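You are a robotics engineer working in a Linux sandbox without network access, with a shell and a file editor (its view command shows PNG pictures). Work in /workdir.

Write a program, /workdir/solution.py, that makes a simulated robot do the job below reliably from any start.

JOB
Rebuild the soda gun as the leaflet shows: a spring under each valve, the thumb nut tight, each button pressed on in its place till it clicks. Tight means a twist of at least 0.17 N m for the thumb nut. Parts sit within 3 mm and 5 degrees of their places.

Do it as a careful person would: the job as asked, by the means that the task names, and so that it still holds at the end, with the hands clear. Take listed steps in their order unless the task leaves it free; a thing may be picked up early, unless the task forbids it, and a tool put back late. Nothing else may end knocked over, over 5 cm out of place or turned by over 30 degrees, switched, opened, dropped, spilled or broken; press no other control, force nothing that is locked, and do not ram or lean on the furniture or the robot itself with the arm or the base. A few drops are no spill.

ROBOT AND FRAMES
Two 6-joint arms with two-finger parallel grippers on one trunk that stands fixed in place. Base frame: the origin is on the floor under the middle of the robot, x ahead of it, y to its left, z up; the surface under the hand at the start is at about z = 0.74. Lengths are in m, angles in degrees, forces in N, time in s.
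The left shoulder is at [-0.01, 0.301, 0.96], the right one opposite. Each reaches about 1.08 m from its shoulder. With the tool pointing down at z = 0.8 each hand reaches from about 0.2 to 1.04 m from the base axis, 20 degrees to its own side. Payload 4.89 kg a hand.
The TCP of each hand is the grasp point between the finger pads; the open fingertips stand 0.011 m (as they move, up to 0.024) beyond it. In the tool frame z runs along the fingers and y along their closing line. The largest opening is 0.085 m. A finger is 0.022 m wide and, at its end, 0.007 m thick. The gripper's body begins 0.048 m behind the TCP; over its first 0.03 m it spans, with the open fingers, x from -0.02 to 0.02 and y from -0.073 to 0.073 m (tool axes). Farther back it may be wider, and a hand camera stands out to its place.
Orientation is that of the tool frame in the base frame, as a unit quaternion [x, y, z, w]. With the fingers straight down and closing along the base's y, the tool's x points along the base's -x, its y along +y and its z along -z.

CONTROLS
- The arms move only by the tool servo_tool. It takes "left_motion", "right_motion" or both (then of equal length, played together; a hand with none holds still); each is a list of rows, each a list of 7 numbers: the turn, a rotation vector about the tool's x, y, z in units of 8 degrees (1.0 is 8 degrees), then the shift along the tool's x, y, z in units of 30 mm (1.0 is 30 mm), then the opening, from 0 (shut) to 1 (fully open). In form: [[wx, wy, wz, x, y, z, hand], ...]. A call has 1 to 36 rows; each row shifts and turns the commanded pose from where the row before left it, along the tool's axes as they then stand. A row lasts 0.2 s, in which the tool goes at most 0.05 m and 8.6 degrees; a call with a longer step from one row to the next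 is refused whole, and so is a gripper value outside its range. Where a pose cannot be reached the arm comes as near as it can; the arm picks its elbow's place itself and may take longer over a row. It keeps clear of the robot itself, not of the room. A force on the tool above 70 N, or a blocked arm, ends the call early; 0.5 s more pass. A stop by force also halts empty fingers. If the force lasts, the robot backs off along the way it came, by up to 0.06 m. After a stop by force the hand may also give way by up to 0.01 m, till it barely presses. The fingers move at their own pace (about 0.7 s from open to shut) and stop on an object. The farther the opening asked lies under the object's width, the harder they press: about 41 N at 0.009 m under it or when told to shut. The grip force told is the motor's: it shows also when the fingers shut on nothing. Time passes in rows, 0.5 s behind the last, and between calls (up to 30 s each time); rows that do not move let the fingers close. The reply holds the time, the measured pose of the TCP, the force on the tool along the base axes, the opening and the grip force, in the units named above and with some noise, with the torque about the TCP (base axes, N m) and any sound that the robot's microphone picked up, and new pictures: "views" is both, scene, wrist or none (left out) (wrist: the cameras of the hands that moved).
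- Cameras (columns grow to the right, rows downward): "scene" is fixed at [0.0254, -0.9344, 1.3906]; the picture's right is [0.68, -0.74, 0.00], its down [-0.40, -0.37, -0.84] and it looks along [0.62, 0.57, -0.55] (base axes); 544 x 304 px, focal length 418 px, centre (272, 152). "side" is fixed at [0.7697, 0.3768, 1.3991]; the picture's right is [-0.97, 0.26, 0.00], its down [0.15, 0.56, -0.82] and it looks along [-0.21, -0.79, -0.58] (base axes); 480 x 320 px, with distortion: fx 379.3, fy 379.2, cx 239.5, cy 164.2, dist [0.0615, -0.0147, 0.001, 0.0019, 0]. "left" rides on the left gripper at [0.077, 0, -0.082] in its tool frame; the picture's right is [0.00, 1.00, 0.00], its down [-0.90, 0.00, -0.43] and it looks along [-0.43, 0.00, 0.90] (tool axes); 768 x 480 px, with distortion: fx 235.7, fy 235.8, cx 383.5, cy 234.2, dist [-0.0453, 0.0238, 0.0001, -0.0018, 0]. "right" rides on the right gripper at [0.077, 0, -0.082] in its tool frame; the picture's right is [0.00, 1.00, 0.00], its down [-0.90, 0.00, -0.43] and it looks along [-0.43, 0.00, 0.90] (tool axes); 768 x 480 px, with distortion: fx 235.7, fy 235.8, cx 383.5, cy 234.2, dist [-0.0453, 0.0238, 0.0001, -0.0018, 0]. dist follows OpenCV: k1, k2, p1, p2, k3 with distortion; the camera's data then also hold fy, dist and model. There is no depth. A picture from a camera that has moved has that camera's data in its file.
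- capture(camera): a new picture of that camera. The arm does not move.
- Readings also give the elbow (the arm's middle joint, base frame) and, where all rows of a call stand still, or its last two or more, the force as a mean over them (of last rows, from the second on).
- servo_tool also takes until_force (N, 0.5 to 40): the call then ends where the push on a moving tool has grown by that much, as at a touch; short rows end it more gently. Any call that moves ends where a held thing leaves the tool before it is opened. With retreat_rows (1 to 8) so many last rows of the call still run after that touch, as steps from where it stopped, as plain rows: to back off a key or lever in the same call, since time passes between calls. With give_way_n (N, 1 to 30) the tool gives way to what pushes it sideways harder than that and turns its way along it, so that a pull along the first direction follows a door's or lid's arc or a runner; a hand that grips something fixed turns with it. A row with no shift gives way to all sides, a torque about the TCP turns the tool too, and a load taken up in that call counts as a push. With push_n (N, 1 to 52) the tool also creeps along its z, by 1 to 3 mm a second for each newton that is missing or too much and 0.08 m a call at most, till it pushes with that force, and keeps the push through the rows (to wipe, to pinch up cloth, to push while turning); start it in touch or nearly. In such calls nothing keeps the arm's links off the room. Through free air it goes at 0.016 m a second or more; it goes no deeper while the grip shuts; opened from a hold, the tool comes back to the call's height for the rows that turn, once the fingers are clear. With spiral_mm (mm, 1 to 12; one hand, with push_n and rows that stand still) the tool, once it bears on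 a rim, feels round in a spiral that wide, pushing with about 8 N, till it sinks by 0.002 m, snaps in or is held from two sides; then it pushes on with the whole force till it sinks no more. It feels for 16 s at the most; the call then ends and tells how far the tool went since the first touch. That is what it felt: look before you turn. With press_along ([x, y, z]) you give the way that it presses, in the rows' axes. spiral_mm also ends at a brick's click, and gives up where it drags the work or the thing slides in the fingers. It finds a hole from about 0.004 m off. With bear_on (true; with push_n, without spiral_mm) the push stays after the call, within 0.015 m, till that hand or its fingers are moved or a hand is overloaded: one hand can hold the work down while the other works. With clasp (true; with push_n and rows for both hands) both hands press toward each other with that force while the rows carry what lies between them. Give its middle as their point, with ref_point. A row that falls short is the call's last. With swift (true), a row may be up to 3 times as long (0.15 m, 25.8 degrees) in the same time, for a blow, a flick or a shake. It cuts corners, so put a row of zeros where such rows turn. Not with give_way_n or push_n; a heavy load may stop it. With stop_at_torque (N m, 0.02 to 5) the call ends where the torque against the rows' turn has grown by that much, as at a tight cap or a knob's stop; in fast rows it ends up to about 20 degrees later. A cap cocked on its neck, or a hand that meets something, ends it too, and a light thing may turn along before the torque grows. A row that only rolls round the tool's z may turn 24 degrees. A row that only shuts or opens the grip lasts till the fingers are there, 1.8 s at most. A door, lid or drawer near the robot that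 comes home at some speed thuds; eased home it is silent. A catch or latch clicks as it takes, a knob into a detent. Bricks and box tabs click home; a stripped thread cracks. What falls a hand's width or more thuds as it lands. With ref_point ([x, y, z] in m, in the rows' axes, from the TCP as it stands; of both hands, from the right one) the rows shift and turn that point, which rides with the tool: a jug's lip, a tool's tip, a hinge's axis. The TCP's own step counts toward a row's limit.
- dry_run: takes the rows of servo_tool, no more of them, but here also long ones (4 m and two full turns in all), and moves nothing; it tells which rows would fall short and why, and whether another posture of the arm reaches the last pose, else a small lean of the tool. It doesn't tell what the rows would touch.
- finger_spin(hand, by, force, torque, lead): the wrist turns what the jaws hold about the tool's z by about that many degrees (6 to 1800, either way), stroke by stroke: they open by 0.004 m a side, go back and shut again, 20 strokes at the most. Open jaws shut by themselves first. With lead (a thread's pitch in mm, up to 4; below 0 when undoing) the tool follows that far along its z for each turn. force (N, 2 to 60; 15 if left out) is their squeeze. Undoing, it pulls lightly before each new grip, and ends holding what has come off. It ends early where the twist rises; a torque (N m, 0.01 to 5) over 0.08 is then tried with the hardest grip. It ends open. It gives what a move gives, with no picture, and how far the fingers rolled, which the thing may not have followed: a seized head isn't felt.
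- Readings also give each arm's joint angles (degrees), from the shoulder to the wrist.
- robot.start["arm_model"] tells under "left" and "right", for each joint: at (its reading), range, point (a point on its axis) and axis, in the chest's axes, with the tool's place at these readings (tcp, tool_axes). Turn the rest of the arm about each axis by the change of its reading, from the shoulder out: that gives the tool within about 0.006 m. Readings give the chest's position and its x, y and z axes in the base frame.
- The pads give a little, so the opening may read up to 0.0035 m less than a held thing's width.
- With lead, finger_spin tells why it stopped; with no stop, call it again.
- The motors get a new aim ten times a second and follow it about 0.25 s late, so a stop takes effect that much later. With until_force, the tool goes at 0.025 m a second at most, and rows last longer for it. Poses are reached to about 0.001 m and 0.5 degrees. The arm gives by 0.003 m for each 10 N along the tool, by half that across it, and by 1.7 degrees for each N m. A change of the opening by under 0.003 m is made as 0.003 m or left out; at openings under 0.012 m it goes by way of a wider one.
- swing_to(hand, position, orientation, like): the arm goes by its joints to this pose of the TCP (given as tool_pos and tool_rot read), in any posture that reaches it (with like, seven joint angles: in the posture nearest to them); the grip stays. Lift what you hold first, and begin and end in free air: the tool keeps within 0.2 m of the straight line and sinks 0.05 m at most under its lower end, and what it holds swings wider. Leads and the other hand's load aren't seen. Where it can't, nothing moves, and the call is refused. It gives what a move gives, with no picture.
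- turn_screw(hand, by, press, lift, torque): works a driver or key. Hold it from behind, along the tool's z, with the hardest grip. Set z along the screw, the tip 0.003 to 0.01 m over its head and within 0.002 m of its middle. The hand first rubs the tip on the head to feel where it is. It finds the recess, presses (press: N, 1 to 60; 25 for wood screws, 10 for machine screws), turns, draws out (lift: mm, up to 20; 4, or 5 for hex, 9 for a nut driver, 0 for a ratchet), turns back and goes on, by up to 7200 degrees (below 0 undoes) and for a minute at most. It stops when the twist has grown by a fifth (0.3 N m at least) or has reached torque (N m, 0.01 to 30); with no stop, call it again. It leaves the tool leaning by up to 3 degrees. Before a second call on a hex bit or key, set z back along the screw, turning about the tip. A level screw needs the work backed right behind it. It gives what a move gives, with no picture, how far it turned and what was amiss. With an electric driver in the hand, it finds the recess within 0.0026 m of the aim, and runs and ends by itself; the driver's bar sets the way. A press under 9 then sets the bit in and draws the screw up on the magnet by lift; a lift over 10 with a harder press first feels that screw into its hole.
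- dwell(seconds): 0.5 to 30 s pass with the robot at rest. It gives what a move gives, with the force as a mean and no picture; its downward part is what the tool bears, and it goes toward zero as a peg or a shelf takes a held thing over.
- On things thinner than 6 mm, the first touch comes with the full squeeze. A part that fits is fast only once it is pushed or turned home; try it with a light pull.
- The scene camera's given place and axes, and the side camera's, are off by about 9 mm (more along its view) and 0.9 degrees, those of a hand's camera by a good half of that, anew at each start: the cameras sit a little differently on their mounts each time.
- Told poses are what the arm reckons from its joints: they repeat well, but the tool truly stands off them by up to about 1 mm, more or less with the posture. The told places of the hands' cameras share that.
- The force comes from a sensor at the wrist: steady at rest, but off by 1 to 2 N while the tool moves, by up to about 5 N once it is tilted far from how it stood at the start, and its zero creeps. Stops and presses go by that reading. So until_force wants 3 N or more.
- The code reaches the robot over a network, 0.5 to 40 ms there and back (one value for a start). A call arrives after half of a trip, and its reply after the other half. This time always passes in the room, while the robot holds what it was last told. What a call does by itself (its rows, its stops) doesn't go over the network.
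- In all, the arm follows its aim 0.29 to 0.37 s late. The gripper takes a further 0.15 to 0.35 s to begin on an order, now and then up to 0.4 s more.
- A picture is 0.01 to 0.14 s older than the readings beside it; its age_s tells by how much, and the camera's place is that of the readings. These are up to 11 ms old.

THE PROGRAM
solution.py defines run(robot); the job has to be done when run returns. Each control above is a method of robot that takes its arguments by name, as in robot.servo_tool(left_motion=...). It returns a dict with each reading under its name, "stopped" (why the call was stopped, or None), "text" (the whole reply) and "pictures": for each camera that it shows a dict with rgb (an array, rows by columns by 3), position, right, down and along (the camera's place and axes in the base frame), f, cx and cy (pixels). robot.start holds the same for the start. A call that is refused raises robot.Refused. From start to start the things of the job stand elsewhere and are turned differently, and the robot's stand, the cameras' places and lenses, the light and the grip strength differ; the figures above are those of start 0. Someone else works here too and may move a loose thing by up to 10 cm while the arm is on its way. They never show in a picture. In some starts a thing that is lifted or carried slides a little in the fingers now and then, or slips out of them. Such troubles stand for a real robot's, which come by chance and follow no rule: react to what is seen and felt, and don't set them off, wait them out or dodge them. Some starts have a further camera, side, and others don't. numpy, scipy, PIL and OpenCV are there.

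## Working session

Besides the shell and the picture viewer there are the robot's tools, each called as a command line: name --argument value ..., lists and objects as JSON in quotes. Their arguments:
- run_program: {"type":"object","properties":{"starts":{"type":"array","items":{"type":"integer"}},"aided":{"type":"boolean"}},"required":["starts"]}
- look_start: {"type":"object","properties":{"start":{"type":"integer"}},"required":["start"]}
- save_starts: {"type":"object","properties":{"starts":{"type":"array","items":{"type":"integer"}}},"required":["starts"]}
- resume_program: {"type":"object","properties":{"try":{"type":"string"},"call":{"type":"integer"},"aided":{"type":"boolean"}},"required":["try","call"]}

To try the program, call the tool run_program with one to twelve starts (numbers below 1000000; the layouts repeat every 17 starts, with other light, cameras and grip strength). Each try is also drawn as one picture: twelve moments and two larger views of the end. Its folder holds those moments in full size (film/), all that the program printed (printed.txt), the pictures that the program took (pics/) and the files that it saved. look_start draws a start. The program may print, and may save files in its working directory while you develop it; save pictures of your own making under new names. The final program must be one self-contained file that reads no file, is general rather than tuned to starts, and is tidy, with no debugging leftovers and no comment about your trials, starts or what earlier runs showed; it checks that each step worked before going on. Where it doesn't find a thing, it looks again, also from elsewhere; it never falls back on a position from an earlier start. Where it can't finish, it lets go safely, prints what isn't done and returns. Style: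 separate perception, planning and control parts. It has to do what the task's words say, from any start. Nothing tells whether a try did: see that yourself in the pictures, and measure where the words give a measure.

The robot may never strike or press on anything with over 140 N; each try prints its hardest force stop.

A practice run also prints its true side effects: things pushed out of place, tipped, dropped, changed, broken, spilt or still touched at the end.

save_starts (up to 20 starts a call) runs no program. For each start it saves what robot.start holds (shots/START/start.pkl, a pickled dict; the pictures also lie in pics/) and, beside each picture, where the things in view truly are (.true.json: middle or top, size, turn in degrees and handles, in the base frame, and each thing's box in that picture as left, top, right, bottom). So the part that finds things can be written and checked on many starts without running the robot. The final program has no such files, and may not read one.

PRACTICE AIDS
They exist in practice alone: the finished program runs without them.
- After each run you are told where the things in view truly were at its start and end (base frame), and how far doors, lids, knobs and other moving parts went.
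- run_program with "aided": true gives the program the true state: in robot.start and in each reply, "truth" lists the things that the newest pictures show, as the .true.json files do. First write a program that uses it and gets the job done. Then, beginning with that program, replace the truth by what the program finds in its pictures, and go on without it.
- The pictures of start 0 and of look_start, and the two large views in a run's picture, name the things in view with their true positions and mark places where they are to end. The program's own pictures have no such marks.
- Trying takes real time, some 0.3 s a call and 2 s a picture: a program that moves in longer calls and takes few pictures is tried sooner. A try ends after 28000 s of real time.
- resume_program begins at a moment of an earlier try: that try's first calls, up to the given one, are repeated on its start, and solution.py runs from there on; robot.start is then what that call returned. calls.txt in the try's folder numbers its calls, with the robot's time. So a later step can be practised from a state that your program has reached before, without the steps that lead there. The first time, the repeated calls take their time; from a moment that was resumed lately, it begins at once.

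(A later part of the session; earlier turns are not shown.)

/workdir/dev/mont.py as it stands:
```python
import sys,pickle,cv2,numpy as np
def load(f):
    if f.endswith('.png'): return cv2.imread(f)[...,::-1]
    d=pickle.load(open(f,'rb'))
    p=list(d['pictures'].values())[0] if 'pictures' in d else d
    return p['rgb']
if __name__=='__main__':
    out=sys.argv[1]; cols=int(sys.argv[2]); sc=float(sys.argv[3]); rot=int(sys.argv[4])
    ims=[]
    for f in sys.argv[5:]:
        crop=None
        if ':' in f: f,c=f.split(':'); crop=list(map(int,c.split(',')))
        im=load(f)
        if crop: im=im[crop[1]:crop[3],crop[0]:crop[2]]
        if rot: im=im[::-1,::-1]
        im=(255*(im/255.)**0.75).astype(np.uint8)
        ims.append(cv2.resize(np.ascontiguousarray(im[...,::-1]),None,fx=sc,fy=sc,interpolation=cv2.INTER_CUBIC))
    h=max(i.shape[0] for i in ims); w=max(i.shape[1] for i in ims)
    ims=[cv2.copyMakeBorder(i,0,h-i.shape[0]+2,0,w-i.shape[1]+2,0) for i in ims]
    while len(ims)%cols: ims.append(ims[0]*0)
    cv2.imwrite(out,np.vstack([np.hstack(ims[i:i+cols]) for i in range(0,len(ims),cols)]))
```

View /tmp/m1.png

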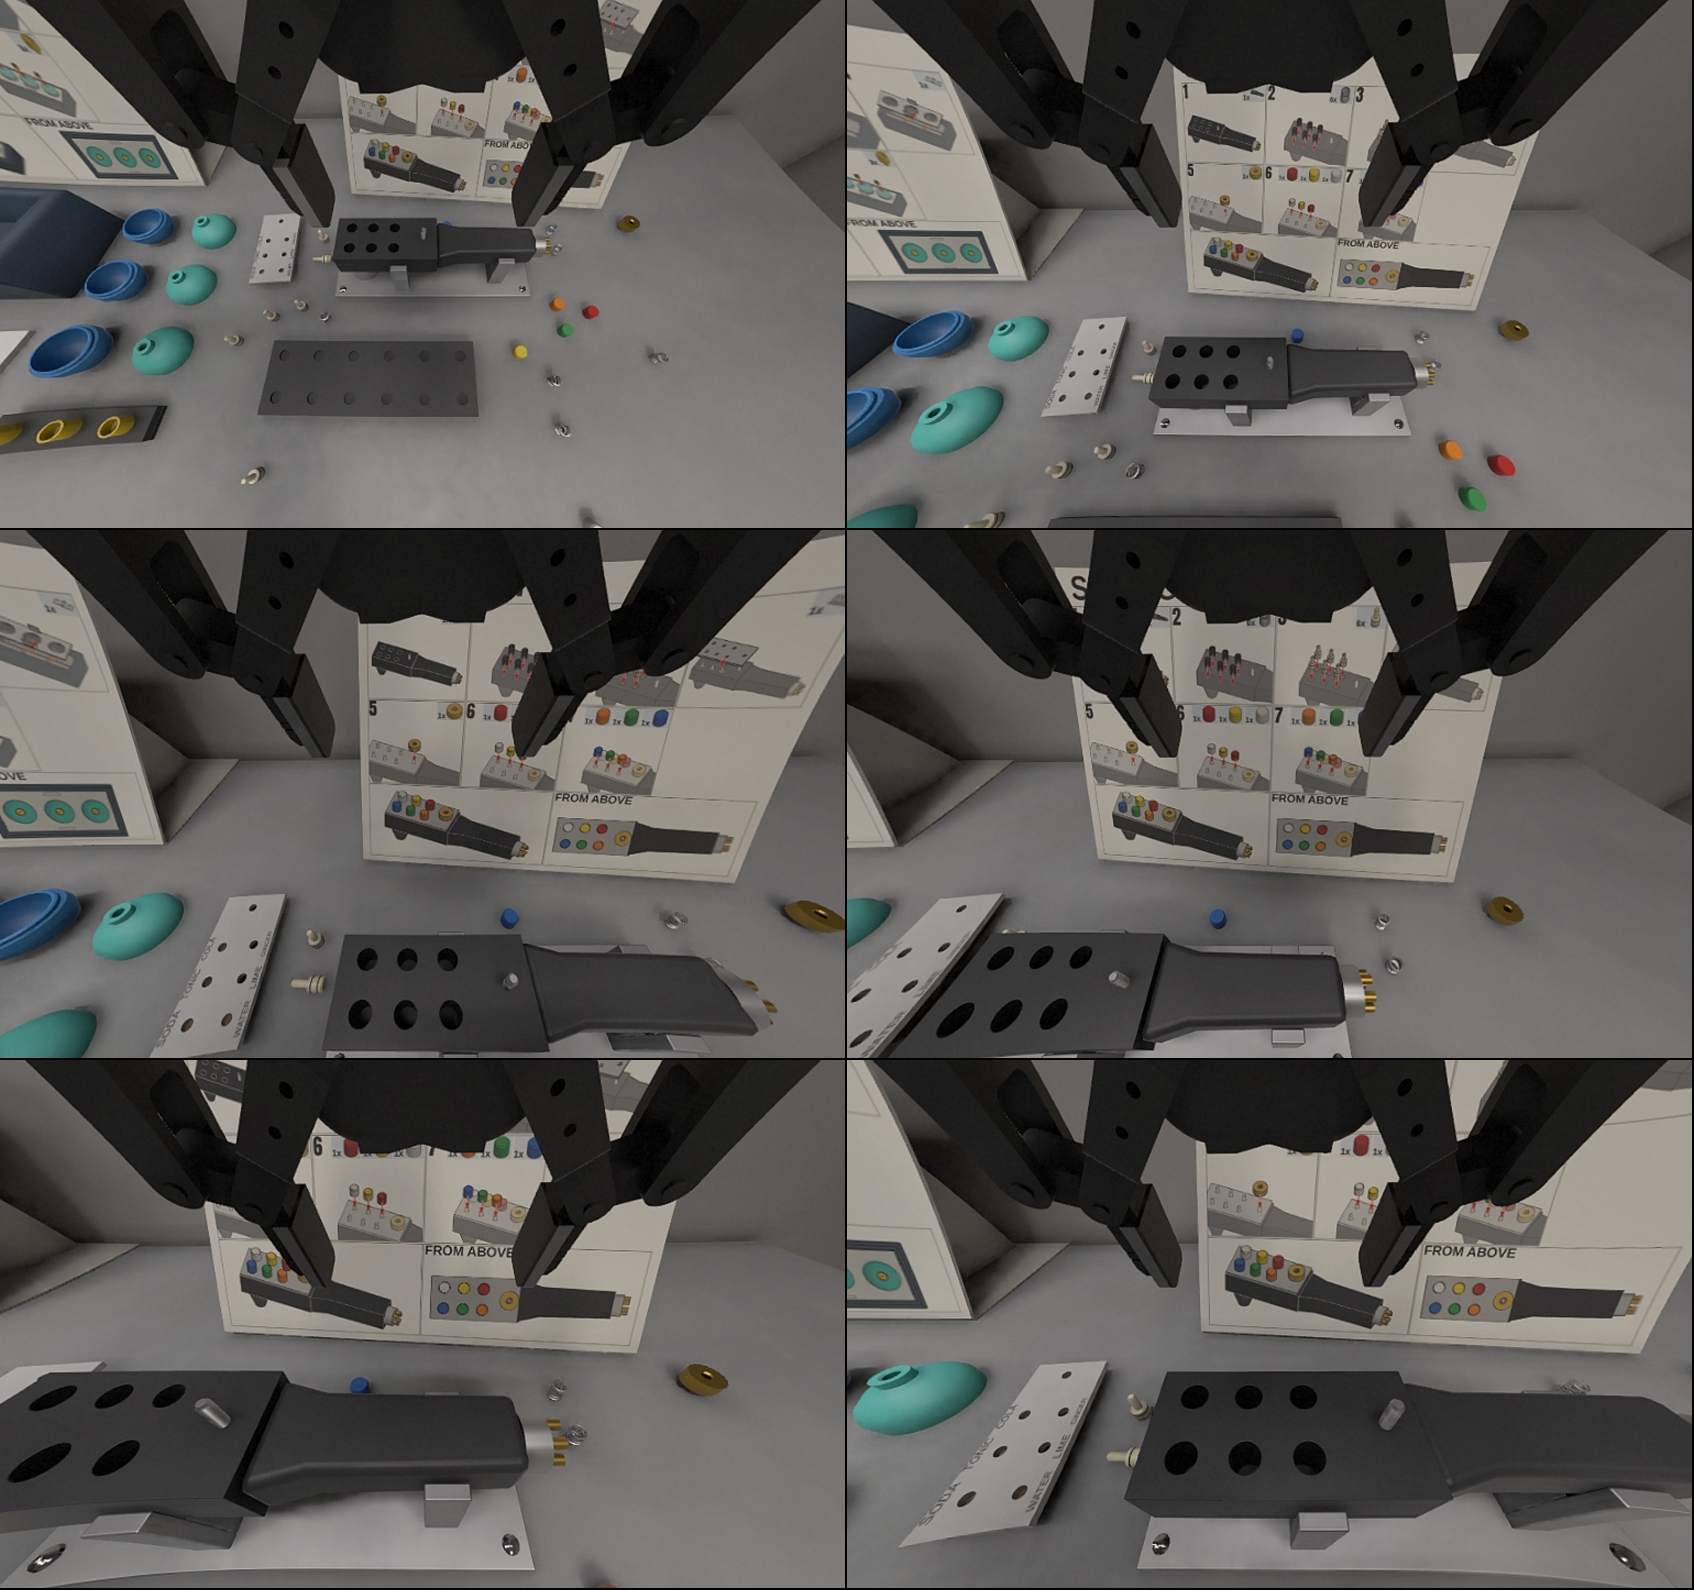

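View /tmp/m2.png

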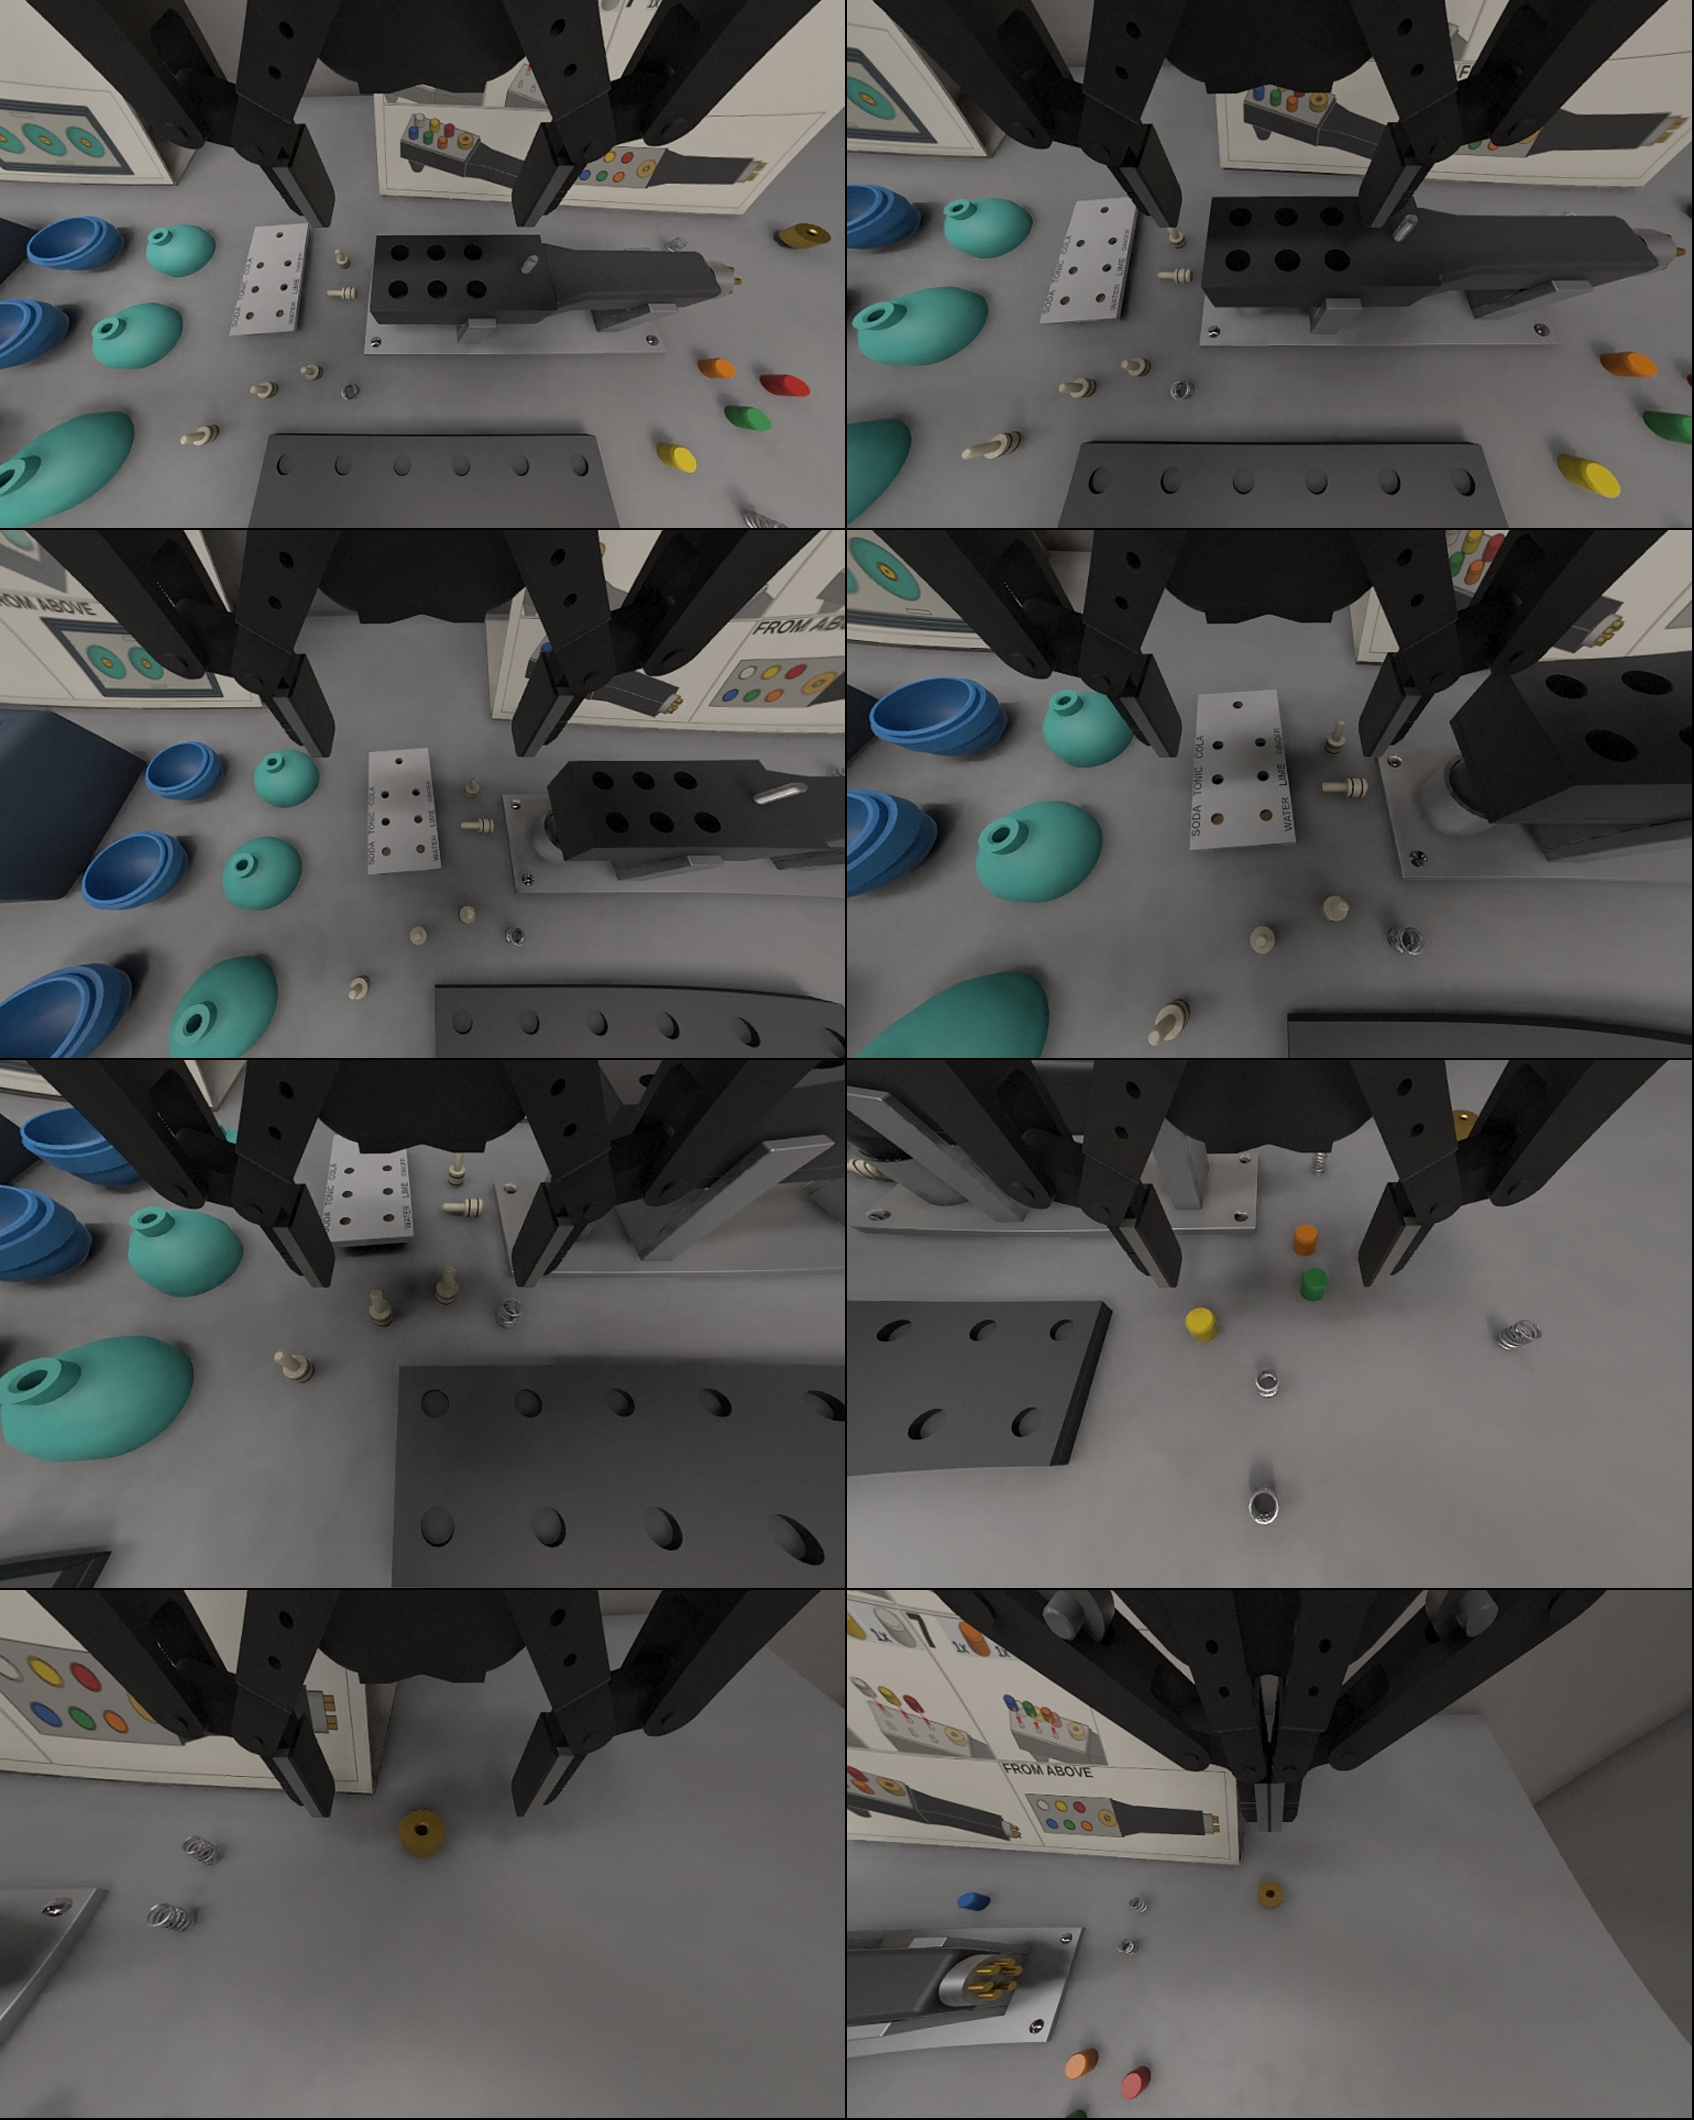

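```bash
cd /workdir; cat > /tmp/b.py <<'E'
import pickle,json,numpy as np,cv2,glob
from scipy.spatial.transform import Rotation as Rot
np.set_printoptions(precision=4,suppress=True,linewidth=200)
ims=[]
for s in range(17):
    d=pickle.load(open(f'shots/{s}/start.pkl','rb'))
    for side in ('right','left'):
        p=d['pictures'][side]; R=Rot.from_quat(d[side+'_tool_rot'])
        off=R.inv().apply(p['position']-d[side+'_tool_pos'])
        C=R.inv().as_matrix()@np.array([p['right'],p['down'],p['along']]).T
        print(s,side,off*1000,C[:,2],C[:,0],p['f'],p['fy'],p['cx'],p['cy'],p['dist'],p['rgb'].shape,p['rgb'].mean((0,1)).round())
    ims.append(d['pictures']['right']['rgb'][240:480,180:590])
ims.append(ims[0]*0)
g=np.vstack([np.hstack(ims[i*3:i*3+3]) for i in range(6)])
cv2.imwrite('/tmp/g.png',(255*(g[...,::-1]/255.)**.6).astype(np.uint8))
E
python3 /tmp/b.py
```

```text
0 right [ 75.1   0.6 -80.9] [-0.4282 -0.0002  0.9037] [0.0003 1.     0.0005] 235.7 235.8 383.5 234.2 [-0.0453  0.0238  0.0001 -0.0018  0.    ] (480, 768, 3) [77. 75. 72.]
0 left [ 78.5  -0.2 -81.9] [-0.4289 -0.0001  0.9034] [0.0018 1.     0.0009] 235.7 235.8 383.5 234.2 [-0.0453  0.0238  0.0001 -0.0018  0.    ] (480, 768, 3) [82. 81. 80.]
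1 right [ 75.9423  -2.348  -81.352 ] [-0.4274 -0.0013  0.9042] [0.0011 1.     0.0018] 235.7 235.8 383.5 234.2 [-0.0453  0.0238  0.0001 -0.0018  0.    ] (480, 768, 3) [73. 71. 73.]
1 left [ 77.5      1.7358 -82.1036] [-0.4286  0.0001  0.9036] [0.0011 1.     0.0005] 235.7 235.8 383.5 234.2 [-0.0453  0.0238  0.0001 -0.0018  0.    ] (480, 768, 3) [98. 97. 99.]
2 right [ 77.8384   1.7    -80.8558] [-0.4301  0.001   0.9029] [ 0.0003  1.     -0.001 ] 235.7 235.8 383.5 234.2 [-0.0453  0.0238  0.0001 -0.0018  0.    ] (480, 768, 3) [72. 69. 71.]
2 left [ 76.2357  -1.7643 -82.2493] [-0.4299  0.0008  0.903 ] [-0.0001  1.     -0.001 ] 235.7 235.8 383.5 234.2 [-0.0453  0.0238  0.0001 -0.0018  0.    ] (480, 768, 3) [92. 87. 86.]
3 right [ 75.5  -0.2 -81. ] [-0.4294  0.      0.9031] [0.0003 1.     0.0002] 235.7 235.8 383.5 234.2 [-0.0453  0.0238  0.0001 -0.0018  0.    ] (480, 768, 3) [76. 74. 71.]
3 left [ 78.4  -0.1 -81.5] [-0.4294  0.      0.9031] [0.0007 1.     0.0003] 235.7 235.8 383.5 234.2 [-0.0453  0.0238  0.0001 -0.0018  0.    ] (480, 768, 3) [89. 86. 80.]
4 right [ 75.1   0.5 -80.9] [-0.4299 -0.0003  0.9029] [0.0012 1.     0.001 ] 235.7 235.8 383.5 234.2 [-0.0453  0.0238  0.0001 -0.0018  0.    ] (480, 768, 3) [89. 86. 83.]
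4 left [ 78.4   0.  -81.9] [-0.4309 -0.0012  0.9025] [0.0004 1.     0.0015] 235.7 235.8 383.5 234.2 [-0.0453  0.0238  0.0001 -0.0018  0.    ] (480, 768, 3) [98. 93. 89.]
5 right [ 77.4   1.6 -80.9] [-0.4304  0.0018  0.9026] [ 0.0003  1.     -0.0017] 235.7 235.8 383.5 234.2 [-0.0453  0.0238  0.0001 -0.0018  0.    ] (480, 768, 3) [79. 79. 80.]
5 left [ 77.   -1.8 -81.8] [-0.4292  0.0025  0.9032] [ 0.0003  1.     -0.0026] 235.7 235.8 383.5 234.2 [-0.0453  0.0238  0.0001 -0.0018  0.    ] (480, 768, 3) [85. 83. 83.]
6 right [ 75.    1.4 -79.9] [-0.4287 -0.0011  0.9034] [-0.0013  1.      0.0007] 235.7 235.8 383.5 234.2 [-0.0453  0.0238  0.0001 -0.0018  0.    ] (480, 768, 3) [69. 69. 68.]
6 left [ 78.3  -1.3 -81.7] [-0.4294 -0.0025  0.9031] [-0.001   1.      0.0022] 235.7 235.8 383.5 234.2 [-0.0453  0.0238  0.0001 -0.0018  0.    ] (480, 768, 3) [70. 68. 64.]
7 right [ 74.1  -0.6 -79.8] [-0.4305 -0.0004  0.9026] [0.0001 1.     0.0005] 235.7 235.8 383.5 234.2 [-0.0453  0.0238  0.0001 -0.0018  0.    ] (480, 768, 3) [65. 65. 66.]
7 left [ 78.7366   1.     -81.7576] [-0.4306  0.0001  0.9025] [ 0.0002  1.     -0.    ] 235.7 235.8 383.5 234.2 [-0.0453  0.0238  0.0001 -0.0018  0.    ] (480, 768, 3) [98. 72. 60.]
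8 right [ 75.2988   0.5888 -80.9012] [-0.432   0.0002  0.9018] [0.0016 1.     0.0005] 235.7 235.8 383.5 234.2 [-0.0453  0.0238  0.0001 -0.0018  0.    ] (480, 768, 3) [65. 61. 58.]
8 left [ 78.5337  -0.6873 -81.86  ] [-0.4315  0.0001  0.9022] [0.0033 1.     0.0016] 235.7 235.8 383.5 234.2 [-0.0453  0.0238  0.0001 -0.0018  0.    ] (480, 768, 3) [103.  96.  90.]
9 right [ 79.9006  -0.363  -80.6989] [-0.4295 -0.      0.903 ] [0.0006 1.     0.0004] 235.7 235.8 383.5 234.2 [-0.0453  0.0238  0.0001 -0.0018  0.    ] (480, 768, 3) [82. 79. 80.]
9 left [ 75.2   0.1 -81.3] [-0.4296  0.      0.903 ] [0.002  1.     0.0009] 235.7 235.8 383.5 234.2 [-0.0453  0.0238  0.0001 -0.0018  0.    ] (480, 768, 3) [110. 101.  95.]
10 right [ 75.2    -0.012 -81.2  ] [-0.4316  0.0004  0.902 ] [-0.0006  1.     -0.0007] 235.7 235.8 383.5 234.2 [-0.0453  0.0238  0.0001 -0.0018  0.    ] (480, 768, 3) [74. 75. 73.]
10 left [ 78.536   -0.4    -82.0572] [-0.4296  0.0007  0.903 ] [ 0.0011  1.     -0.0003] 235.7 235.8 383.5 234.2 [-0.0453  0.0238  0.0001 -0.0018  0.    ] (480, 768, 3) [100.  97.  93.]
11 right [ 74.6761   0.6503 -81.4994] [-0.4306 -0.0003  0.9026] [-0.0007  1.      0.0001] 235.7 235.8 383.5 234.2 [-0.0453  0.0238  0.0001 -0.0018  0.    ] (480, 768, 3) [74. 72. 70.]
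11 left [ 79.1     -0.5364 -81.8012] [-0.4311 -0.0006  0.9023] [-0.0016  1.      0.    ] 235.7 235.8 383.5 234.2 [-0.0453  0.0238  0.0001 -0.0018  0.    ] (480, 768, 3) [96. 93. 89.]
12 right [ 75.762    1.1    -80.9486] [-0.431   0.0003  0.9023] [ 0.0006  1.     -0.0002] 235.7 235.8 383.5 234.2 [-0.0453  0.0238  0.0001 -0.0018  0.    ] (480, 768, 3) [74. 74. 73.]
12 left [ 78.      -0.9364 -81.802 ] [-0.4295 -0.0017  0.9031] [-0.0012  1.      0.0013] 235.7 235.8 383.5 234.2 [-0.0453  0.0238  0.0001 -0.0018  0.    ] (480, 768, 3) [73. 73. 71.]
13 right [ 77.8  -1.3 -80.9] [-0.4305 -0.0002  0.9026] [-0.0004  1.      0.0001] 235.7 235.8 383.5 234.2 [-0.0453  0.0238  0.0001 -0.0018  0.    ] (480, 768, 3) [76. 70. 68.]
13 left [ 75.5978   1.1512 -81.8   ] [-0.4303 -0.0008  0.9027] [-0.0009  1.      0.0004] 235.7 235.8 383.5 234.2 [-0.0453  0.0238  0.0001 -0.0018  0.    ] (480, 768, 3) [126. 118. 114.]
14 right [ 75.1382  -0.2618 -80.9501] [-0.4313  0.0014  0.9023] [ 0.0001  1.     -0.0015] 235.7 235.8 383.5 234.2 [-0.0453  0.0238  0.0001 -0.0018  0.    ] (480, 768, 3) [77. 78. 78.]
14 left [ 78.8   0.4 -81.7] [-0.4309  0.0008  0.9024] [ 0.0003  1.     -0.0008] 235.7 235.8 383.5 234.2 [-0.0453  0.0238  0.0001 -0.0018  0.    ] (480, 768, 3) [83. 81. 79.]
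15 right [ 76.9  -2.2 -80.9] [-0.4292 -0.0004  0.9032] [0.0016 1.     0.0012] 235.7 235.8 383.5 234.2 [-0.0453  0.0238  0.0001 -0.0018  0.    ] (480, 768, 3) [69. 68. 66.]
15 left [ 76.8964   1.8538 -81.8   ] [-0.4296 -0.0012  0.903 ] [-0.0002  1.      0.0012] 235.7 235.8 383.5 234.2 [-0.0453  0.0238  0.0001 -0.0018  0.    ] (480, 768, 3) [81. 79. 79.]
16 right [ 76.7  -2.1 -81. ] [-0.4295 -0.0003  0.9031] [0.0011 1.     0.0009] 235.7 235.8 383.5 234.2 [-0.0453  0.0238  0.0001 -0.0018  0.    ] (480, 768, 3) [89. 87. 83.]
16 left [ 77.1   2.  -81.7] [-0.4305 -0.001   0.9026] [0.0006 1.     0.0013] 235.7 235.8 383.5 234.2 [-0.0453  0.0238  0.0001 -0.0018  0.    ] (480, 768, 3) [88. 82. 76.]
```

View /tmp/g.png

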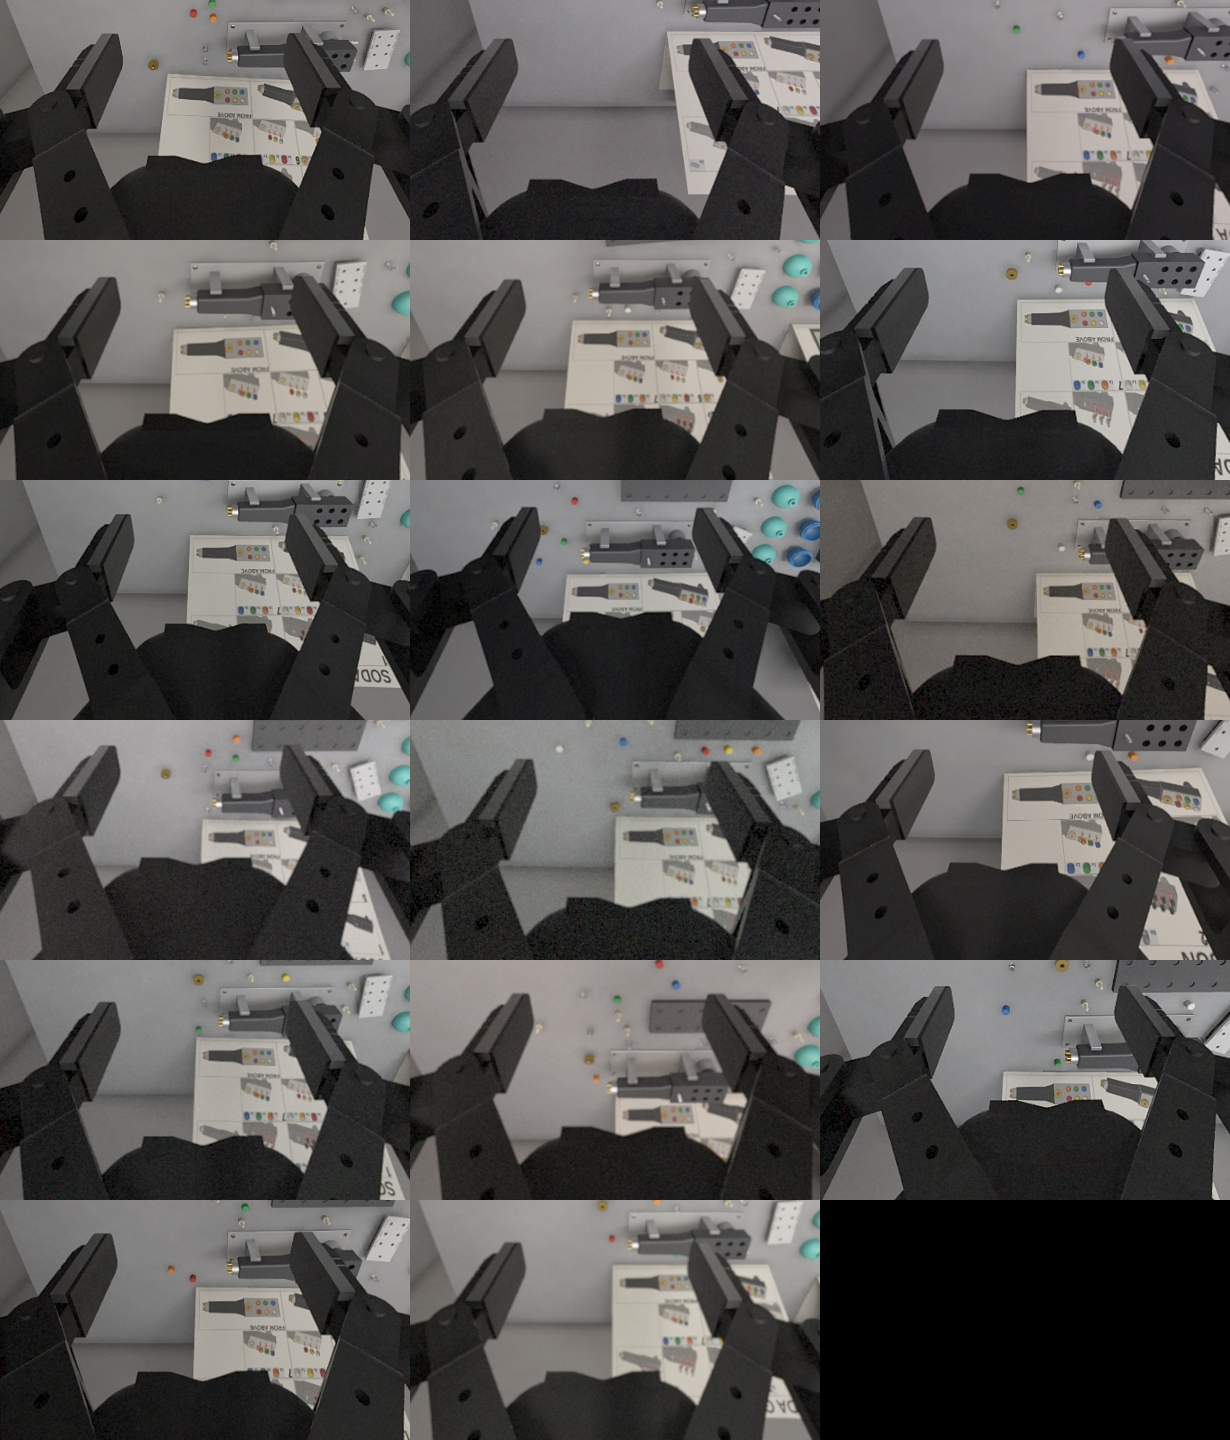

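```bash
cd /workdir/runs/002_start0; cat > /tmp/c.py <<'E'
import pickle,numpy as np,re
from scipy.spatial.transform import Rotation as Rot
np.set_printoptions(precision=4,suppress=True,linewidth=200)
L=[l for l in open('printed.txt') if l.startswith('right go')]
idx=[0,1,2,3,4,5,6,7,8,9,11,14,17,18]
for i,j in enumerate(idx):
    d=pickle.load(open(f'a{i}.pkl','rb')); p=d['pictures']['right']
    m=re.findall(r'\[([^\]]*)\]',L[j]); P=np.array(m[0].split(),float)+np.array(m[1].split(),float)/1000
    C=np.array([p['right'],p['down'],p['along']]).T
    s,c=0.4296,np.sqrt(1-0.4296**2)
    N=np.array([[0,1,0],[-c,0,-s],[-s,0,c]]).T
    Rt=C@N.T
    print(i,P,Rt.T@(p['position']-P)*1000,Rot.from_matrix(Rt).as_euler('zyx',degrees=True))
print(d['truth'])
E
python3 /tmp/c.py; python3 ../../dev/mont.py /tmp/m1.png 2 3 1 a9.pkl:180,200,480,360 a10.pkl:270,210,570,370 a7.pkl:180,180,480,340 a11.pkl:220,120,520,280 a12.pkl:330,150,630,310 a13.pkl:240,180,540,340 a3.pkl:230,160,530,320 a5.pkl:190,40,490,200
```

```text
0 [ 0.5997 -0.3298  0.9997] [ 74.9931   0.7006 -80.9405] [179.9612  -0.2044 179.8231]
1 [ 0.7004 -0.3302  0.9995] [ 75.2018   0.5373 -80.0444] [179.959   14.6583 179.7885]
2 [ 0.7604 -0.2802  0.9592] [ 75.3783   0.7818 -80.5695] [-179.9499   19.7847 -179.9501]
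3 [ 0.7596 -0.4206  0.9596] [ 75.529    0.4191 -80.0547] [-179.9704   19.9387 -179.8174]
4 [ 0.7394 -0.4201  0.8794] [ 74.8939   0.6066 -80.2281] [-179.9471   19.9853 -179.9108]
5 [ 0.7402 -0.2796  0.8798] [ 75.6413   0.8272 -80.6904] [-179.9038   19.9143  179.9508]
6 [ 0.69   -0.2599  0.8999] [ 74.9618   0.4361 -81.0318] [-179.917     0.0261 -179.967 ]
7 [ 0.6898 -0.2602  0.8589] [ 75.1254   0.7602 -81.0916] [-179.9171   -0.1584 -179.9535]
8 [ 0.7005 -0.1305  0.8795] [ 74.9653   0.7671 -81.0514] [-179.9306   -0.1148 -179.9601]
9 [ 0.6995 -0.1303  0.8095] [ 74.8656   0.6123 -81.1519] [-179.9133   -0.1148 -179.9832]
10 [ 0.6197 -0.1497  0.7897] [ 75.1835   0.4106 -81.0351] [-179.9256   -0.1276 -179.9952]
11 [ 0.58   -0.4898  0.7902] [ 74.7247   0.4613 -80.9929] [-179.9128   -0.1584 -179.9468]
12 [ 0.7648 -0.6577  0.7893] [ 75.0248   0.4341 -81.0918] [-179.9149   -0.1583 -179.8966]
13 [ 0.7644 -0.6576  0.8999] [ 74.9291   0.6006 -81.0565] [-179.9128    0.121  -179.9198]
[{'name': 'valve spring', 'centre': [0.536, -0.488, 0.748], 'size': [0.012, 0.012, 0.016], 'yaw': -18.0, 'tilt': 0, 'foot_top_z': [0.74, 0.756]}, {'name': 'valve spool', 'centre': [0.441, -0.149, 0.754], 'size': [0.012, 0.012, 0.028], 'yaw': -104.0, 'tilt': 0, 'foot_top_z': [0.74, 0.768]}, {'name': 'valve spring', 'centre': [0.614, -0.198, 0.748], 'size': [0.012, 0.012, 0.016], 'yaw': -177.0, 'tilt': 0, 'foot_top_z': [0.74, 0.756]}, {'name': 'valve spool', 'centre': [0.63, -0.163, 0.754], 'size': [0.012, 0.012, 0.028], 'yaw': 110.0, 'tilt': 0, 'foot_top_z': [0.74, 0.768]}, {'name': 'valve spring', 'centre': [0.561, -0.625, 0.748], 'size': [0.012, 0.012, 0.016], 'yaw': 109.0, 'tilt': 0, 'foot_top_z': [0.74, 0.756]}, {'name': 'valve spool', 'centre': [0.582, -0.084, 0.754], 'size': [0.012, 0.012, 0.028], 'yaw':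 -86.0, 'tilt': 0, 'foot_top_z': [0.74, 0.768]}, {'name': 'valve spring', 'centre': [0.717, -0.529, 0.748], 'size': [0.012, 0.012, 0.016], 'yaw': -118.0, 'tilt': 0, 'foot_top_z': [0.74, 0.756]}, {'name': 'valve spool', 'centre': [0.739, -0.175, 0.754], 'size': [0.012, 0.012, 0.028], 'yaw': -38.0, 'tilt': 0, 'foot_top_z': [0.74, 0.768]}, {'name': 'valve spring', 'centre': [0.484, -0.487, 0.748], 'size': [0.012, 0.012, 0.016], 'yaw': -38.0, 'tilt': 0, 'foot_top_z': [0.74, 0.756]}, {'name': 'valve spool', 'centre': [0.704, -0.178, 0.746], 'size': [0.012, 0.012, 0.028], 'yaw': 179.0, 'tilt': 90, 'foot_top_z': [0.738, 0.754]}, {'name': 'valve spring', 'centre': [0.756, -0.53, 0.748], 'size': [0.012, 0.012, 0.016], 'yaw': 31.0, 'tilt': 0, 'foot_top_z': [0.74, 0.756]}, {'name': 'valve spool', 'centre': [0.615, -0.126, 0.754], 'size': [0.012, 0.012, 0.028], 'yaw': 86.0, 'tilt': 0, 'foot_top_z': [0.74, 0.768]}, {'name': 'button plate', 'centre': [0.719, -0.11, 0.756], 'size': [0.117, 0.058, 0.005], 'yaw': 5.0, 'tilt': 0, 'foot_top_z': [0.754, 0.759]}, {'name': 'thumb nut', 'centre': [0.765, -0.657, 0.748], 'size': [0.025, 0.025, 0.016], 'yaw': 96.0, 'tilt': 0, 'foot_top_z': [0.74, 0.756]}, {'name': 'white push button', 'centre': [0.399, -0.498, 0.747], 'size': [0.016, 0.016, 0.014], 'yaw': -150.0, 'tilt': 0, 'foot_top_z': [0.74, 0.754]}, {'name': 'yellow push button', 'centre': [0.57, -0.451, 0.747], 'size': [0.016, 0.016, 0.014], 'yaw': 4.0, 'tilt': 0, 'foot_top_z': [0.74, 0.754]}]
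```

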